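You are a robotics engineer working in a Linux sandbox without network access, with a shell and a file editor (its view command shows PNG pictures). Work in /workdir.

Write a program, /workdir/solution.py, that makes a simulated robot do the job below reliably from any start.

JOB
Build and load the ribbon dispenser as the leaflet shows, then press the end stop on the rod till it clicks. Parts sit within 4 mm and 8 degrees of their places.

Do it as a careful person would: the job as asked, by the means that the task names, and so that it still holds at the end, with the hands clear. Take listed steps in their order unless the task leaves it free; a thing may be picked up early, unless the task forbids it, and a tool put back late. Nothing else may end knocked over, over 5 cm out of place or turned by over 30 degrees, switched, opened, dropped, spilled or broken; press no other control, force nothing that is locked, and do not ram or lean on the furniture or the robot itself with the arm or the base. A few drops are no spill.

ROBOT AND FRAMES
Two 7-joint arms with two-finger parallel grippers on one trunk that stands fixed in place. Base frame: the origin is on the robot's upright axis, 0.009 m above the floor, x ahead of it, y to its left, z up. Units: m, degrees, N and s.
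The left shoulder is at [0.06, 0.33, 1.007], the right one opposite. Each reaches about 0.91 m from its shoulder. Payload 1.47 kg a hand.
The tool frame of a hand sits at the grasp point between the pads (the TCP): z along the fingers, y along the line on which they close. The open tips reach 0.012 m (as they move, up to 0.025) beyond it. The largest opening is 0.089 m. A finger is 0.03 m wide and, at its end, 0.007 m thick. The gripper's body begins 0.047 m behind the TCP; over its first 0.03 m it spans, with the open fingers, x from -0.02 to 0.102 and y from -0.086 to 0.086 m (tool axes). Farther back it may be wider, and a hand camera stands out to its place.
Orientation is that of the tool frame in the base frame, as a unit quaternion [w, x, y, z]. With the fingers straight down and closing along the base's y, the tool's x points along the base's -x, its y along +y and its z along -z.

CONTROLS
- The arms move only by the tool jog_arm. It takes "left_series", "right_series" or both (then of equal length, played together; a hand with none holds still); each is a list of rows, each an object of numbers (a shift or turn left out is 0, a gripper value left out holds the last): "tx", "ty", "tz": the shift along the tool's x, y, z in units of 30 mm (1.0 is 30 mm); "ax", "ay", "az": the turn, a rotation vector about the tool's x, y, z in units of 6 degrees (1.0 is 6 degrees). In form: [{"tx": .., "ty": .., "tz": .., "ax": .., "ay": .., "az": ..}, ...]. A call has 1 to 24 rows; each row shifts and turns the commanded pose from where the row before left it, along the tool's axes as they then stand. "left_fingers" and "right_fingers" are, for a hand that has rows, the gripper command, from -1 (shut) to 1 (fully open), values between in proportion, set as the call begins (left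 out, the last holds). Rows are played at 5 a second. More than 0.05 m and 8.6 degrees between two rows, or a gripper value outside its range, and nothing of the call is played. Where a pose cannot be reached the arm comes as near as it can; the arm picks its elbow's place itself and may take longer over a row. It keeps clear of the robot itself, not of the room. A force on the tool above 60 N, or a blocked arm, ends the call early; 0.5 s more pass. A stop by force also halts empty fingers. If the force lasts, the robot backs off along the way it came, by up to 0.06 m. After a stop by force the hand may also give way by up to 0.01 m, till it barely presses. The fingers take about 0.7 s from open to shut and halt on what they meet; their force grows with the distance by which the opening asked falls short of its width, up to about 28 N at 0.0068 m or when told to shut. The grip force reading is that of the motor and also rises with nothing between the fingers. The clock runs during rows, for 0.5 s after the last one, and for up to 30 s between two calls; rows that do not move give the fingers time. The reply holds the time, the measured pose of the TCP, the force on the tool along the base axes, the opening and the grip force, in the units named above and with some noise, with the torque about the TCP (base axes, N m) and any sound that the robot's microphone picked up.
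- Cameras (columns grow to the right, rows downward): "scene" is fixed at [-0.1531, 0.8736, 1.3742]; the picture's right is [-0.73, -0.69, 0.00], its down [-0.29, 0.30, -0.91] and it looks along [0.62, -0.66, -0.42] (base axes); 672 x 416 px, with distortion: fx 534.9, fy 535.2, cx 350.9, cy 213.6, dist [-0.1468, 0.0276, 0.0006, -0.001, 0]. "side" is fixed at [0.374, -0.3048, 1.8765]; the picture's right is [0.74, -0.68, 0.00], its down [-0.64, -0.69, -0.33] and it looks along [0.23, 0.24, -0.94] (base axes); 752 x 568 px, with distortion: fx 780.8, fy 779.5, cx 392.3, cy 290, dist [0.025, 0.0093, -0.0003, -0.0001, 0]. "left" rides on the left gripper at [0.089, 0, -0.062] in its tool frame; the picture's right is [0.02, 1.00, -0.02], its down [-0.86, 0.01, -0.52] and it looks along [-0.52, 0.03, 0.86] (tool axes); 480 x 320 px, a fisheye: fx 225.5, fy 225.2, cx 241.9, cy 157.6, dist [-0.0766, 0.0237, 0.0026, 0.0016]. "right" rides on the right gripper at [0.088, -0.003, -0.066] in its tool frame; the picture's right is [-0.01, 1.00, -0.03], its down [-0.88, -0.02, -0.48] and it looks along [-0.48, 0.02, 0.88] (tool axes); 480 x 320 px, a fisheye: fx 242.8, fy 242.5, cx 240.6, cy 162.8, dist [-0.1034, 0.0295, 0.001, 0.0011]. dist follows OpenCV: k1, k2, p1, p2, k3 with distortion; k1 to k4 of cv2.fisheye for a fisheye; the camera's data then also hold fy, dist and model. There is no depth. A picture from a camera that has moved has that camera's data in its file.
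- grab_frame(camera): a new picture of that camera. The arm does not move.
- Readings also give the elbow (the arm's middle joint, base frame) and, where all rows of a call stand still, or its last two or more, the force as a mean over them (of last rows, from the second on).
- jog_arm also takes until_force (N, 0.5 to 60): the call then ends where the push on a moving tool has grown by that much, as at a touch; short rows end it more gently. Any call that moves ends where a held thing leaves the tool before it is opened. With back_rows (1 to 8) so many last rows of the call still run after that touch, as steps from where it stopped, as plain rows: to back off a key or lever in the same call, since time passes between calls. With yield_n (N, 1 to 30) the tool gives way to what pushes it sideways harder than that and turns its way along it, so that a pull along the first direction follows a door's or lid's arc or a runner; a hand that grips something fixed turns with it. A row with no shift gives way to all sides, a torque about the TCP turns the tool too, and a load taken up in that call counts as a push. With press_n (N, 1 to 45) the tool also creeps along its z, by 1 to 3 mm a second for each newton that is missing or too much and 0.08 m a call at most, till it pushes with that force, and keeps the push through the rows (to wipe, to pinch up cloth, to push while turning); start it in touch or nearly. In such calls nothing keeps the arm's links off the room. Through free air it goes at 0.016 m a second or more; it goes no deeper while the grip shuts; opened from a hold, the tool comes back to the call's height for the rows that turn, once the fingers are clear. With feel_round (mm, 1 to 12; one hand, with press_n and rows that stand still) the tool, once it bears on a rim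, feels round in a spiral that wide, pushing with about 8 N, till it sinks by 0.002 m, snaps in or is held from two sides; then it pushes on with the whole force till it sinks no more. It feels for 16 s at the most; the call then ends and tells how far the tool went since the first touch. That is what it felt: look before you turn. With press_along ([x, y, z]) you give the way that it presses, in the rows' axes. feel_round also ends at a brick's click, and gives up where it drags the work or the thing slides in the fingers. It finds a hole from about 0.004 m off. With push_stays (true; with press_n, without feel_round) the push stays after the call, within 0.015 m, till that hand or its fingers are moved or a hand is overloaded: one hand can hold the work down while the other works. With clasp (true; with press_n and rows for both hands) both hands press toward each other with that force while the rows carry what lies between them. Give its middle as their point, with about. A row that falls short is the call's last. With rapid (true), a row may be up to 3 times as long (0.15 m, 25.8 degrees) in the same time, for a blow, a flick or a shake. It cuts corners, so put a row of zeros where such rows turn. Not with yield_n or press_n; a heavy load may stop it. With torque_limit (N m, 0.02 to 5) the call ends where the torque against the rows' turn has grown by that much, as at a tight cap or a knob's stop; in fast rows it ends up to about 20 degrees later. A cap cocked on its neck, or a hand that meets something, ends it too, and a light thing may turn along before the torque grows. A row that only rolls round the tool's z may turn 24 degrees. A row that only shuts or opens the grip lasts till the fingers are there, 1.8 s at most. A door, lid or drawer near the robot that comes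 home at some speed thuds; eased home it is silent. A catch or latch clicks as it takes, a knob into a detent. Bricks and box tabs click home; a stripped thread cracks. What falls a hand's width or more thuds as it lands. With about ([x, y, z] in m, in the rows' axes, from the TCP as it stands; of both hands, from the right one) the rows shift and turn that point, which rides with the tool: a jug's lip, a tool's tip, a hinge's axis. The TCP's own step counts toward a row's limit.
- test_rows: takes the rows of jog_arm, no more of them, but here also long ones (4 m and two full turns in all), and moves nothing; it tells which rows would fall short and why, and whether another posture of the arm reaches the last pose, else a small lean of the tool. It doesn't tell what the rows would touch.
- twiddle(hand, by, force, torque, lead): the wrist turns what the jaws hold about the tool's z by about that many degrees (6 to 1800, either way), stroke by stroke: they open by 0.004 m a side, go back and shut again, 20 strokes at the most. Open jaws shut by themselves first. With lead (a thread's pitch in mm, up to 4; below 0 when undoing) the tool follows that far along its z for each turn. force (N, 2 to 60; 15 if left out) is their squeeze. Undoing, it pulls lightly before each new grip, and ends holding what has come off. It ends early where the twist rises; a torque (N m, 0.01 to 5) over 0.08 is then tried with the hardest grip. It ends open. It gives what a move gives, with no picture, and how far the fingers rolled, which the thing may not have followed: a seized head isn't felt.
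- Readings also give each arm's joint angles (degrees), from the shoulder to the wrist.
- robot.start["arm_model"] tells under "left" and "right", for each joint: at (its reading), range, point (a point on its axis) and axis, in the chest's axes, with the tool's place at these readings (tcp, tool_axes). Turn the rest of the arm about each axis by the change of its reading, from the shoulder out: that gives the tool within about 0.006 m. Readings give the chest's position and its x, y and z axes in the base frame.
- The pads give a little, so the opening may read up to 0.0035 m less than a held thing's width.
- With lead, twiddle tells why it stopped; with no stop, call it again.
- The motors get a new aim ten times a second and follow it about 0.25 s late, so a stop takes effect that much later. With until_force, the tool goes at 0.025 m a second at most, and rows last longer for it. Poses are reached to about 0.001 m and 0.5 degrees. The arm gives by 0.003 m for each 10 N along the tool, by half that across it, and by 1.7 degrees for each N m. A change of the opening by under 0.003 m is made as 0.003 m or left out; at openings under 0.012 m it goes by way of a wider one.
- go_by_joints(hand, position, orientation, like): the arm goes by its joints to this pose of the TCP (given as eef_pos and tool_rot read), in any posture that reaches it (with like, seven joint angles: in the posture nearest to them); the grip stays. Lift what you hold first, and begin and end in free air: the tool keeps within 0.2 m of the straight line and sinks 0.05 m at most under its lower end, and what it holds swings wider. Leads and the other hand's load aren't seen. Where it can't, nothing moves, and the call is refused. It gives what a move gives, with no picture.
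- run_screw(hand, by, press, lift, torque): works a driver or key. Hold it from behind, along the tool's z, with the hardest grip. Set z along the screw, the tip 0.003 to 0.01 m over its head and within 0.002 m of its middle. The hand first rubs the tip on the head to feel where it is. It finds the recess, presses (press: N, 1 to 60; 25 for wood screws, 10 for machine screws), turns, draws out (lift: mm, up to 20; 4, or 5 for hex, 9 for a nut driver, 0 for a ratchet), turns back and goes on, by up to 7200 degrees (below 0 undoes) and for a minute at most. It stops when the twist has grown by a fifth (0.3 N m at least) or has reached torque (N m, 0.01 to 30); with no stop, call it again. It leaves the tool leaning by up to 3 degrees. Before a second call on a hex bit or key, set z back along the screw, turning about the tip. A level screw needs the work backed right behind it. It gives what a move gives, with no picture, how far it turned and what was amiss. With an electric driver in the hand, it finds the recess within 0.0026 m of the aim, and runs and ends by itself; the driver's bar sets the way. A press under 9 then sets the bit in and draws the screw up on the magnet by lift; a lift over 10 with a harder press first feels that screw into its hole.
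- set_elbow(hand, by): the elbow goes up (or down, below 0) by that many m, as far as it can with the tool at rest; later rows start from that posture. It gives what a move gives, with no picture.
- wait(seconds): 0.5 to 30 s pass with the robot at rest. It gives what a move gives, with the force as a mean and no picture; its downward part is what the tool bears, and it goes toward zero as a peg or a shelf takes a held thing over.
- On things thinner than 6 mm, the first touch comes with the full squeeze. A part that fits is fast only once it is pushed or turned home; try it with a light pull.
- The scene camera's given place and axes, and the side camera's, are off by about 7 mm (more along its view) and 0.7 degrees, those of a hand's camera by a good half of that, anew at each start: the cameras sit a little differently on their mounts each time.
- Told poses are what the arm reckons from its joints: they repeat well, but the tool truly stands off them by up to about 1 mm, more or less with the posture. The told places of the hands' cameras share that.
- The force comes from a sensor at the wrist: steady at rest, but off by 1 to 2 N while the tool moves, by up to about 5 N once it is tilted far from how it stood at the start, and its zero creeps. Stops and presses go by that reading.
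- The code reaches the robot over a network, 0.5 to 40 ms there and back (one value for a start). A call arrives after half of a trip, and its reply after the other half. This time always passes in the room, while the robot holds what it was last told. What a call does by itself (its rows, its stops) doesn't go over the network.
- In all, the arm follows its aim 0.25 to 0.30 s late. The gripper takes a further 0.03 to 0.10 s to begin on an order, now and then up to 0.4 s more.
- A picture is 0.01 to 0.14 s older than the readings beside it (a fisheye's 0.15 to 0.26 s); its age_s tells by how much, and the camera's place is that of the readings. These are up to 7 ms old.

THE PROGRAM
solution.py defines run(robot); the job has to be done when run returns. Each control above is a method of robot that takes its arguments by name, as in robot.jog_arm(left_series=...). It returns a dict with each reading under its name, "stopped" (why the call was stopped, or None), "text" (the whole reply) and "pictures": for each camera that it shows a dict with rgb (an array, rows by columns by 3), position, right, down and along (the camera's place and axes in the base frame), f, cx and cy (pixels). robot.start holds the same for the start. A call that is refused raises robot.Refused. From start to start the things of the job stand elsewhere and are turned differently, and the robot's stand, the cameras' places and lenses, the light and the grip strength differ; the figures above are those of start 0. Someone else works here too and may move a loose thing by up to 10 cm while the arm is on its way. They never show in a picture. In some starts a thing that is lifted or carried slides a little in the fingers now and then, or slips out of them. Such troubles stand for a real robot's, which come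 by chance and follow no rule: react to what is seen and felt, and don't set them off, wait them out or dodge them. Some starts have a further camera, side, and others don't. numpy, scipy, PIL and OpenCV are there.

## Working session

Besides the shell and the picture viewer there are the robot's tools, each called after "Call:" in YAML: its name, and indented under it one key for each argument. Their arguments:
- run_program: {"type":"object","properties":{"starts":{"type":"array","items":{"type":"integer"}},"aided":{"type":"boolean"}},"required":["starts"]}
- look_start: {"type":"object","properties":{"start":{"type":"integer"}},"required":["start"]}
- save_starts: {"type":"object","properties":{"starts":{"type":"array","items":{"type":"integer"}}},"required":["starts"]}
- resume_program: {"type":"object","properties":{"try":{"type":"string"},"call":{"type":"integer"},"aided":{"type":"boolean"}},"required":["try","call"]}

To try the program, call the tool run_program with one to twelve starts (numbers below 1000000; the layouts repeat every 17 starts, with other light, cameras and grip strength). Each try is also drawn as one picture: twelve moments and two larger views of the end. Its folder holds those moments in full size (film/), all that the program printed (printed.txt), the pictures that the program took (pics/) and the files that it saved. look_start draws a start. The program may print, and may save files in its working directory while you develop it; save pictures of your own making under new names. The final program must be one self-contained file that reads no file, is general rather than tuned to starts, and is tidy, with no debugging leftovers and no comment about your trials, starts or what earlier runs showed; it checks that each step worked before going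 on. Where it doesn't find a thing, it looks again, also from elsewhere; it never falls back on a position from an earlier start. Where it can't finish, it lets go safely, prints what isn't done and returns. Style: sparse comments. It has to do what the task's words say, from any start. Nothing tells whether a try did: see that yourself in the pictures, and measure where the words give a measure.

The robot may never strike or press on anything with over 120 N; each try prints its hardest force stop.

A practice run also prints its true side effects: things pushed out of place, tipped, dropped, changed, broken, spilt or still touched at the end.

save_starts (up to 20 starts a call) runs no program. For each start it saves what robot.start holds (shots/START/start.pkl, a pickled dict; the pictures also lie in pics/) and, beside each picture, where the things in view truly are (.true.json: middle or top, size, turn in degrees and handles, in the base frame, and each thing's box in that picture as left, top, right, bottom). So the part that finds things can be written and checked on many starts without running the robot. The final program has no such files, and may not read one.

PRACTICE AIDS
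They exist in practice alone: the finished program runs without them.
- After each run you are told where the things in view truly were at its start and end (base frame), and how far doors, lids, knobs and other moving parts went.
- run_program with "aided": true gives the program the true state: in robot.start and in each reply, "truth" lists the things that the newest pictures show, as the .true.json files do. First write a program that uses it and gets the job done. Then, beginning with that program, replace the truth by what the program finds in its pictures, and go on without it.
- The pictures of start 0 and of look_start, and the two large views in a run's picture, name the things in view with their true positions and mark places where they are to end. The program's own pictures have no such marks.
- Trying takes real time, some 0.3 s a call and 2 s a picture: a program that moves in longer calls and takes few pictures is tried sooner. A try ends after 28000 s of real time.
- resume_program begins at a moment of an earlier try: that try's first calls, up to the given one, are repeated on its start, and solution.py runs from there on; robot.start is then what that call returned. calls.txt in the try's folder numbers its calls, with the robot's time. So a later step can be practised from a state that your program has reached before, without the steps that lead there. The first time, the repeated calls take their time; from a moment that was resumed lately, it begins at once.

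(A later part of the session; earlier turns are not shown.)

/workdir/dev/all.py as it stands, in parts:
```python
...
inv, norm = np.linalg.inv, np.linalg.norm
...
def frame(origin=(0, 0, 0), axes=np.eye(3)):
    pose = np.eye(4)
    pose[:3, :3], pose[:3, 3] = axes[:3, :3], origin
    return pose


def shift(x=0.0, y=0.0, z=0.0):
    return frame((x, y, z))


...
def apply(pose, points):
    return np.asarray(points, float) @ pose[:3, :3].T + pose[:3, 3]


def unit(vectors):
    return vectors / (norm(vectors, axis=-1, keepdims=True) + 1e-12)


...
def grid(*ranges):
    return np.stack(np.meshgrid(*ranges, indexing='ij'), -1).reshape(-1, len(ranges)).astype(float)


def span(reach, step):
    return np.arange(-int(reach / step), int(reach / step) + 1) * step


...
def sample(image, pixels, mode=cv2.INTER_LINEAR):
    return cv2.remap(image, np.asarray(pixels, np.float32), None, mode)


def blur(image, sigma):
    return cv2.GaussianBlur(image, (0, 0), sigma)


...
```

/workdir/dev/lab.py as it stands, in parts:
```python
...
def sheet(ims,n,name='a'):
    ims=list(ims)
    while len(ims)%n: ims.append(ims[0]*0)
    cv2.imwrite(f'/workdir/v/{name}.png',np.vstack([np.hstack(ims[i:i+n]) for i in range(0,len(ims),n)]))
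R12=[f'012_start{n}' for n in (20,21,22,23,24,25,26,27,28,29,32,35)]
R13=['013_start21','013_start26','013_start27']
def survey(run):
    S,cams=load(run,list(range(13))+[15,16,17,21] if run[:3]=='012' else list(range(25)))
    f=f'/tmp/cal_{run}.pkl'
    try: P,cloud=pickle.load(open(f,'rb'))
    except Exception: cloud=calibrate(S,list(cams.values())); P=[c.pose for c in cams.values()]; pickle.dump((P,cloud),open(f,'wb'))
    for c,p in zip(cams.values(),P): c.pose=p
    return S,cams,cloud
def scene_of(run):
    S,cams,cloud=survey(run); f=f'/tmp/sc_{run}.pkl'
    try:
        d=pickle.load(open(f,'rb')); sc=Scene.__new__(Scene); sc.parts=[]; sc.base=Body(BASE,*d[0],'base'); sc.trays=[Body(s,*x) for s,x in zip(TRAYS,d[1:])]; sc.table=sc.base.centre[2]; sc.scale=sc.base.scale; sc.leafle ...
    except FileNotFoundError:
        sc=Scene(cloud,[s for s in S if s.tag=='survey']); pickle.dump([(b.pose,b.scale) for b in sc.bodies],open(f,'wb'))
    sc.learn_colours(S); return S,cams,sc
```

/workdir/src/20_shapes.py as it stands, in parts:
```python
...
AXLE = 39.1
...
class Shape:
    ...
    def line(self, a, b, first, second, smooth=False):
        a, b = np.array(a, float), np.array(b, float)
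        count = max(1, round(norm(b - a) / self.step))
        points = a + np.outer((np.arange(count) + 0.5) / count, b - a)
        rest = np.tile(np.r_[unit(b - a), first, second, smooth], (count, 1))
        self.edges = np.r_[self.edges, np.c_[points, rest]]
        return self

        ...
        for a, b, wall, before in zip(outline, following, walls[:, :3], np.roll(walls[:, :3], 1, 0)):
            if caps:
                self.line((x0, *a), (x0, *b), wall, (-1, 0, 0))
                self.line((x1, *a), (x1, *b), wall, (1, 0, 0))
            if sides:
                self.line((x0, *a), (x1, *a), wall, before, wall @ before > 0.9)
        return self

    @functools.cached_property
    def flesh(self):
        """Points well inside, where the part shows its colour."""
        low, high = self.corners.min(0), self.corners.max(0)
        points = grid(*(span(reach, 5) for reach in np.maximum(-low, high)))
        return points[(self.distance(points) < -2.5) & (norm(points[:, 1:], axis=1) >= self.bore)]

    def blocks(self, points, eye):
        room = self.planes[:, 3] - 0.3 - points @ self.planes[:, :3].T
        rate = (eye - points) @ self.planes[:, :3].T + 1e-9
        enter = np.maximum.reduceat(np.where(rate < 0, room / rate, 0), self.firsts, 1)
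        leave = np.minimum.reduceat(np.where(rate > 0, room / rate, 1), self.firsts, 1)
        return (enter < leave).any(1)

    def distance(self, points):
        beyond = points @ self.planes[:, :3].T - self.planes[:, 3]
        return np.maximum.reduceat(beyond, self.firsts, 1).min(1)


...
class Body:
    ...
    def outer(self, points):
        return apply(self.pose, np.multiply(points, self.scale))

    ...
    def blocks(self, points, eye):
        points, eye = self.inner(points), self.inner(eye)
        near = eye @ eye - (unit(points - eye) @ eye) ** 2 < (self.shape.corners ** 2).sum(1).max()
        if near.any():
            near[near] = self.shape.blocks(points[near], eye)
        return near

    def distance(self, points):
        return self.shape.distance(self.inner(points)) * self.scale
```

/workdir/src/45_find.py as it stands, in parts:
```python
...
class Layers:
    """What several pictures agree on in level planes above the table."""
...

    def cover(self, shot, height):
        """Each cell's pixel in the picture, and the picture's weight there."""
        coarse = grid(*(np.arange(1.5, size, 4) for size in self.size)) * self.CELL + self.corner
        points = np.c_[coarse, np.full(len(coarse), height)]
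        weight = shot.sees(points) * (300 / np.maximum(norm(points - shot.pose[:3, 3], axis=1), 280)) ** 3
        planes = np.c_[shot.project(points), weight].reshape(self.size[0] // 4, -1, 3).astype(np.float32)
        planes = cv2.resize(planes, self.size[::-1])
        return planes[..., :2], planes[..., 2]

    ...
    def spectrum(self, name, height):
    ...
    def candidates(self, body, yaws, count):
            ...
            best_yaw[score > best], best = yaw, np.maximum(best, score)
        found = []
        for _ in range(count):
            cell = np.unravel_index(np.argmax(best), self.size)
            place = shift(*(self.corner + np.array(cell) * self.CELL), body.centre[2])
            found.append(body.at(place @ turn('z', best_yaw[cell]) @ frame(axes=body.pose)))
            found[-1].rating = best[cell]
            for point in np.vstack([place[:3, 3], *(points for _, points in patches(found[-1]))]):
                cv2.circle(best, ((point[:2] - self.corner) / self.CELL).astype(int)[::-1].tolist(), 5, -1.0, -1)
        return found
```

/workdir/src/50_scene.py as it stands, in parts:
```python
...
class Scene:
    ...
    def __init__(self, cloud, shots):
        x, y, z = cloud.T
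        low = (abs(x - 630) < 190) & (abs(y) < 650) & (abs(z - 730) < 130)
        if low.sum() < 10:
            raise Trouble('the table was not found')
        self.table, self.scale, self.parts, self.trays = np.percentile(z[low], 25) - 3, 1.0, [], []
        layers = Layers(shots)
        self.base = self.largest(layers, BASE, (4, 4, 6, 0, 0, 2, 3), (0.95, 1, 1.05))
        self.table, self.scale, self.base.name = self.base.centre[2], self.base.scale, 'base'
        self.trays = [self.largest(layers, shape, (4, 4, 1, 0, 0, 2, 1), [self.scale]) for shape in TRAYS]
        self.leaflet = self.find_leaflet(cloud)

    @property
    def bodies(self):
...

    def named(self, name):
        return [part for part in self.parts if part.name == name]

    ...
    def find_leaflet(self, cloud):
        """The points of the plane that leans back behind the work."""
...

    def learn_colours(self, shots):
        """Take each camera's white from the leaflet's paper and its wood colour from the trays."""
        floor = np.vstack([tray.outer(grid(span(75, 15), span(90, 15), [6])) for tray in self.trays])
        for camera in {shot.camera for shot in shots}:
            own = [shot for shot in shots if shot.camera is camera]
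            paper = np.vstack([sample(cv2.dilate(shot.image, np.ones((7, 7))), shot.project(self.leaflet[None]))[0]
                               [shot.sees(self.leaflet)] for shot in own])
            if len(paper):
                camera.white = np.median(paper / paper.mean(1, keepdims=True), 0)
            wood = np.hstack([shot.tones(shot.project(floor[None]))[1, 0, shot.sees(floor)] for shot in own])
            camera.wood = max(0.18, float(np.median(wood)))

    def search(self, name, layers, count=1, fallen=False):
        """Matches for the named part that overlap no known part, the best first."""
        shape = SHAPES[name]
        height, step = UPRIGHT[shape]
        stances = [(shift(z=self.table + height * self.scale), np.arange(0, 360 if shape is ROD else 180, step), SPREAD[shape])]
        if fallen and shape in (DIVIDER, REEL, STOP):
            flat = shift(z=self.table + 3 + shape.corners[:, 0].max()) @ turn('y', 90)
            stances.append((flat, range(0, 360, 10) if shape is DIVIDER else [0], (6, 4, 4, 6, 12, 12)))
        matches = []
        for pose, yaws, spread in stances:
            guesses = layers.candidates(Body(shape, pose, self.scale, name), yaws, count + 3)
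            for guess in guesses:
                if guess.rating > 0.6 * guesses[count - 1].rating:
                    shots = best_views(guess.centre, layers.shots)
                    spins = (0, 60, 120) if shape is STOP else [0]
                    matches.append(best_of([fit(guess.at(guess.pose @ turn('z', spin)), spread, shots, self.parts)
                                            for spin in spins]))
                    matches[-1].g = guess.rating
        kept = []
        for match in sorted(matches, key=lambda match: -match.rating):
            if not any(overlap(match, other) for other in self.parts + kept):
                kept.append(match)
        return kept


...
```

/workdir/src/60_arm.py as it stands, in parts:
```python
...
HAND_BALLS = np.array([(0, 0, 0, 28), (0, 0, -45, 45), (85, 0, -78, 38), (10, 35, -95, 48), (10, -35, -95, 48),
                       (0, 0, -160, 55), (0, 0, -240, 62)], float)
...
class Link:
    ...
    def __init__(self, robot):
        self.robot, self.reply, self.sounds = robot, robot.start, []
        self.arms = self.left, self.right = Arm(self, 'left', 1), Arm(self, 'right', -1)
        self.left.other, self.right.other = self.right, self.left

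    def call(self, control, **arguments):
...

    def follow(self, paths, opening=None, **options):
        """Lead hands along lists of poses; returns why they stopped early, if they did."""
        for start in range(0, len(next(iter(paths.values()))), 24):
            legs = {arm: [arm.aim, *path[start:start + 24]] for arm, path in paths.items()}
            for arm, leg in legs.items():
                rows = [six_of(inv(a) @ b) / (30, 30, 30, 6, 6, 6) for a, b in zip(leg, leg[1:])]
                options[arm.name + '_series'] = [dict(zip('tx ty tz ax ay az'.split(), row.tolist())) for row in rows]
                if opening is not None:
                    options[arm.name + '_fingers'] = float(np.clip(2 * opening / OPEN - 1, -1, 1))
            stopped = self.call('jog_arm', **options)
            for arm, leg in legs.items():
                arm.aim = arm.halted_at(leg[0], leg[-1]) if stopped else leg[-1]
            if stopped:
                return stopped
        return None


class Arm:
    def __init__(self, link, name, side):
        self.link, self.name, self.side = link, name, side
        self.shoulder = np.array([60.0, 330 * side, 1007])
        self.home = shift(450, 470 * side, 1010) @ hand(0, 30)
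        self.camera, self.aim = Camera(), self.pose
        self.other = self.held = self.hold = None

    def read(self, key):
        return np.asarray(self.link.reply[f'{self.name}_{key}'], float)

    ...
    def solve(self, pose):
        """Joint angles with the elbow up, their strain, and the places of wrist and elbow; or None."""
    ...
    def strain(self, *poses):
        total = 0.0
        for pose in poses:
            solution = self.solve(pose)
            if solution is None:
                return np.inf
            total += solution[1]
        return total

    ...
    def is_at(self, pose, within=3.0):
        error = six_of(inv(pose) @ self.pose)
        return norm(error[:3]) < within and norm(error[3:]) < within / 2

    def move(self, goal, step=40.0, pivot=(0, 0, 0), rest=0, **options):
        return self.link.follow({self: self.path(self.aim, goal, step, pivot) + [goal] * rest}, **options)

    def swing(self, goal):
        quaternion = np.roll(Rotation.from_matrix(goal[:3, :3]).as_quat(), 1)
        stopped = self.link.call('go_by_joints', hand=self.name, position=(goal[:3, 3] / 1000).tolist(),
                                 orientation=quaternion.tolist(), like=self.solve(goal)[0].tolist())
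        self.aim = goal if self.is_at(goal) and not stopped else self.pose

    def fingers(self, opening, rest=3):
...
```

```bash
cd /workdir
python - <<'E'
s=open('src/50_scene.py').read()
s=s.replace('''        self.leaflet = self.find_leaflet(cloud)
''','''        self.leaflet = self.find_leaflet(cloud)
        self.room = self.find_room(layers)
''')
s=s.replace('''    def learn_colours''','''    def find_room(self, layers):
        """A lookup of how far a point is from the table's front edge and from things not of the job."""
        field = fft.ifft2(layers.spectrum('edges', round(self.table))).astype(np.complex64)
        corners = np.vstack([body.outer(body.shape.corners) for body in self.bodies])
        (_, right), (back, left) = corners[:, :2].min(0), corners[:, :2].max(0)
        y, lines = np.arange(right, left, 4), grid(np.arange(360, 700, 2), span(0.3, 0.004))
        lines = lines[(lines[:, :1] + lines[:, 1:] * corners[:, 1] < corners[:, 0] + 5).all(1)]
        spots = np.dstack(np.broadcast_arrays(lines[:, :1] + lines[:, 1:] * y, y))
        front, slope = lines[np.argmin(sample(field.real.copy(), layers.cells(spots)).mean(1))]
        x, y = np.indices(layers.size) * layers.CELL + layers.corner[:, None, None]
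        free = (blur(abs(field), 2) < 0.22).astype(np.uint8)
        for body in self.bodies:
            outline = body.outer(body.shape.corners + 25 * np.sign(body.shape.corners))
            cv2.fillConvexPoly(free, cv2.convexHull(layers.cells(outline).astype(np.int32)), 1)
        free &= (x > front + slope * y + 10) & (x < back) & (y > right) & (y < left)
        room = cv2.distanceTransform(free, cv2.DIST_L2, 5) * layers.CELL
        self.dbg = field, room  #D
        return lambda points: sample(room, layers.cells(points)[None])[0]

    def learn_colours''')
s=s.replace("                    matches[-1].g = guess.rating\n","                    matches[-1].g = guess.rating  #D\n")
s=s.replace('''    def named(self''','''    def clearance(self, points, without=None):
        gaps = [body.distance(points).min() for body in self.bodies
                if body is not without and norm(points - body.centre, axis=1).min() < body.shape.reach + 60]
        return min(gaps, default=60.0)

    def seat(self, along, base_pose=None):
        """A pose on the rod's line."""
        return (self.base.pose if base_pose is None else base_pose) @ shift(along * self.scale, 0, AXLE * self.scale)

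    def named(self''')
open('src/50_scene.py','w').write(s)
s=open('src/45_find.py').read()
s=s.replace('''    def cover(self''','''    def cells(self, points):
        return ((points[..., :2] - self.corner) / self.CELL)[..., ::-1]

    def cover(self''').replace("((point[:2] - self.corner) / self.CELL).astype(int)[::-1].tolist()","self.cells(point).astype(int).tolist()")
open('src/45_find.py','w').write(s)
s=open('src/20_shapes.py').read()
s=s.replace('''    @functools.cached_property
    def flesh''','''    @functools.cached_property
    def reach(self):
        return norm(self.corners, axis=1).max()

    @functools.cached_property
    def skin(self):
        return self.edges[::1 + len(self.edges) // 150, :3]

    @functools.cached_property
    def flesh''').replace("< (self.shape.corners ** 2).sum(1).max()","< self.shape.reach ** 2")
open('src/20_shapes.py','w').write(s)
s=open('src/60_arm.py').read()
s=s.replace("self.robot, self.reply, self.sounds = robot, robot.start, []","self.robot, self.reply, self.sounds, self.page = robot, robot.start, [], None")
s=s.replace("shift(450, 470 * side, 1010)","shift(500, 470 * side, 980)")
s=s.replace('''    def follow(self''','''    def off_page(self, points):
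        """How far points are from the leaflet."""
        if self.page is None:
            return np.full(len(points), np.inf)
        x, y, z = apply(inv(self.page), points).T
        return np.max([abs(x) - 270, y - 330, z], axis=0)

    def follow(self''')
s=s.replace('''            if solution is None:
                return np.inf
''','''            if solution is None or (self.link.off_page(apply(pose, HAND_BALLS[:, :3])) < HAND_BALLS[:, 3]).any():
                return np.inf
''')
s=s.replace('''    def swing(self, goal):
        quaternion = np.roll(Rotation.from_matrix(goal[:3, :3]).as_quat(), 1)
        stopped = self.link.call('go_by_joints', hand=self.name, position=(goal[:3, 3] / 1000).tolist(),
                                 orientation=quaternion.tolist(), like=self.solve(goal)[0].tolist())
        self.aim = goal if self.is_at(goal) and not stopped else self.pose
''','''    def settle(self, goal):
        """Move through free air and take out what the joints' friction leaves over."""
        self.move(goal, 20, rest=1)
        for _ in range(2):
            if norm((self.pose - goal)[:3, 3]) > 0.5 and self.is_at(goal):
                self.move(frame(0.8 * (goal - self.pose)[:3, 3]) @ self.aim, rest=1)

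    def swing(self, goal):
        """Go by the joints into an easy posture, or in a straight line where that is refused."""
        solution, quaternion = self.solve(goal), np.roll(Rotation.from_matrix(goal[:3, :3]).as_quat(), 1)
        posture = {'like': solution[0].tolist()} if solution else {}
        try:
            self.link.call('go_by_joints', hand=self.name, position=(goal[:3, 3] / 1000).tolist(),
                           orientation=quaternion.tolist(), **posture)
        except Trouble:
            log('swing refused', self.name, goal[:3, 3])  #D
            self.move(goal)
        self.aim = goal if self.is_at(goal) else self.pose

    def raised(self, pose, height):
        """The pose at that height or above, drawn in toward the shoulder as far as the reach demands."""
        pose = shift(z=max(0.0, height - pose[2, 3])) @ pose
        inward = unit((self.shoulder - pose[:3, 3]) * (1, 1, 0))
        return next((frame(inward * k) @ pose for k in range(0, 100, 15) if self.solve(frame(inward * k) @ pose)), pose)
''')
open('src/60_arm.py','w').write(s)
E
cat > /tmp/b.py <<'E'
exec(open('/workdir/dev/lab.py').read())
ims=[]
for run in R13+R12[:9]:
    S,cams,sc=scene_of(run); sc.find_room(Layers([s for s in S if s.tag=='survey'])); f,r=sc.dbg
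    ims.append(cv2.resize(np.dstack([abs(f)*400,abs(f)*400+(r>0)*60+r,abs(f)*400]).clip(0,255).astype(np.uint8)[::-1,::-1],None,fx=.66,fy=.66))
sheet(ims,3)
E
python /tmp/b.py; cat dev/p2.py
```

```text
def both(b,d,n=3):
    a={}
    for h,sg in (('left',-1),('right',1)):
        p,R=b.cmd[h]; q=p+[0,sg*d,0]; a[h+'_series']=b.rows(h,p,R,q,R,step=abs(d)/n*1.001); b.cmd[h]=q,R
    b.note(b.r.jog_arm(**a))
def run(robot):
    b=Bot(robot); Z=np.array([0,0,1.]); Y=np.array([0,1.,0]); h='right'; l='left'
    def tr(*n):
        b.snap('side'); print('  T',[(x['centre']) for x in b.rawtruth if x['name'] in ('dispenser base','dispenser rod','end stop')])
    try:
        b.move(l,b.cmd[l][0]+0.001*Y)
        b.move(l,grip=0.035,hold=1); b.move(h,grip=0.035,hold=1)
        for a in (l,h): b.move(a,b.cmd[a][0]+0.07*Z)
        tr(); e=np.array(things(b,'end stop')[0]['centre'])+0.0115*Y; k=np.array(things(b,'dispenser rod')[0]['centre'])-0.1165*Y
        R=tool(0,20)
        for a,p,sg in ((h,k,-1),(l,e,1)):
            p=p-0.015*R[:,2]+sg*0.02*Y
            b.move(a,p+0.07*Z,R,grip=0); b.move(a,p,until_force=4); st(b,a)
        both(b,0.010,5)
        for k in range(18):
            both(b,0.003); r=b.last
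            print(round(r['left_eef_pos'][1]-r['right_eef_pos'][1],4),r['left_contact_force'],r['right_contact_force'],r['stopped'],extra(r),end=''); tr()
            if extra(b.last) or abs(r['left_contact_force'][1])>48: break
        print(err(b,l,*b.cmd[l]),err(b,h,*b.cmd[h])); b.snap(l); b.snap(h)
        both(b,-0.003*k-0.01,12)
        for a in (l,h): b.move(a,b.cmd[a][0]+0.1*Z); b.snap(a)
        tr()
    finally: b.save()
```

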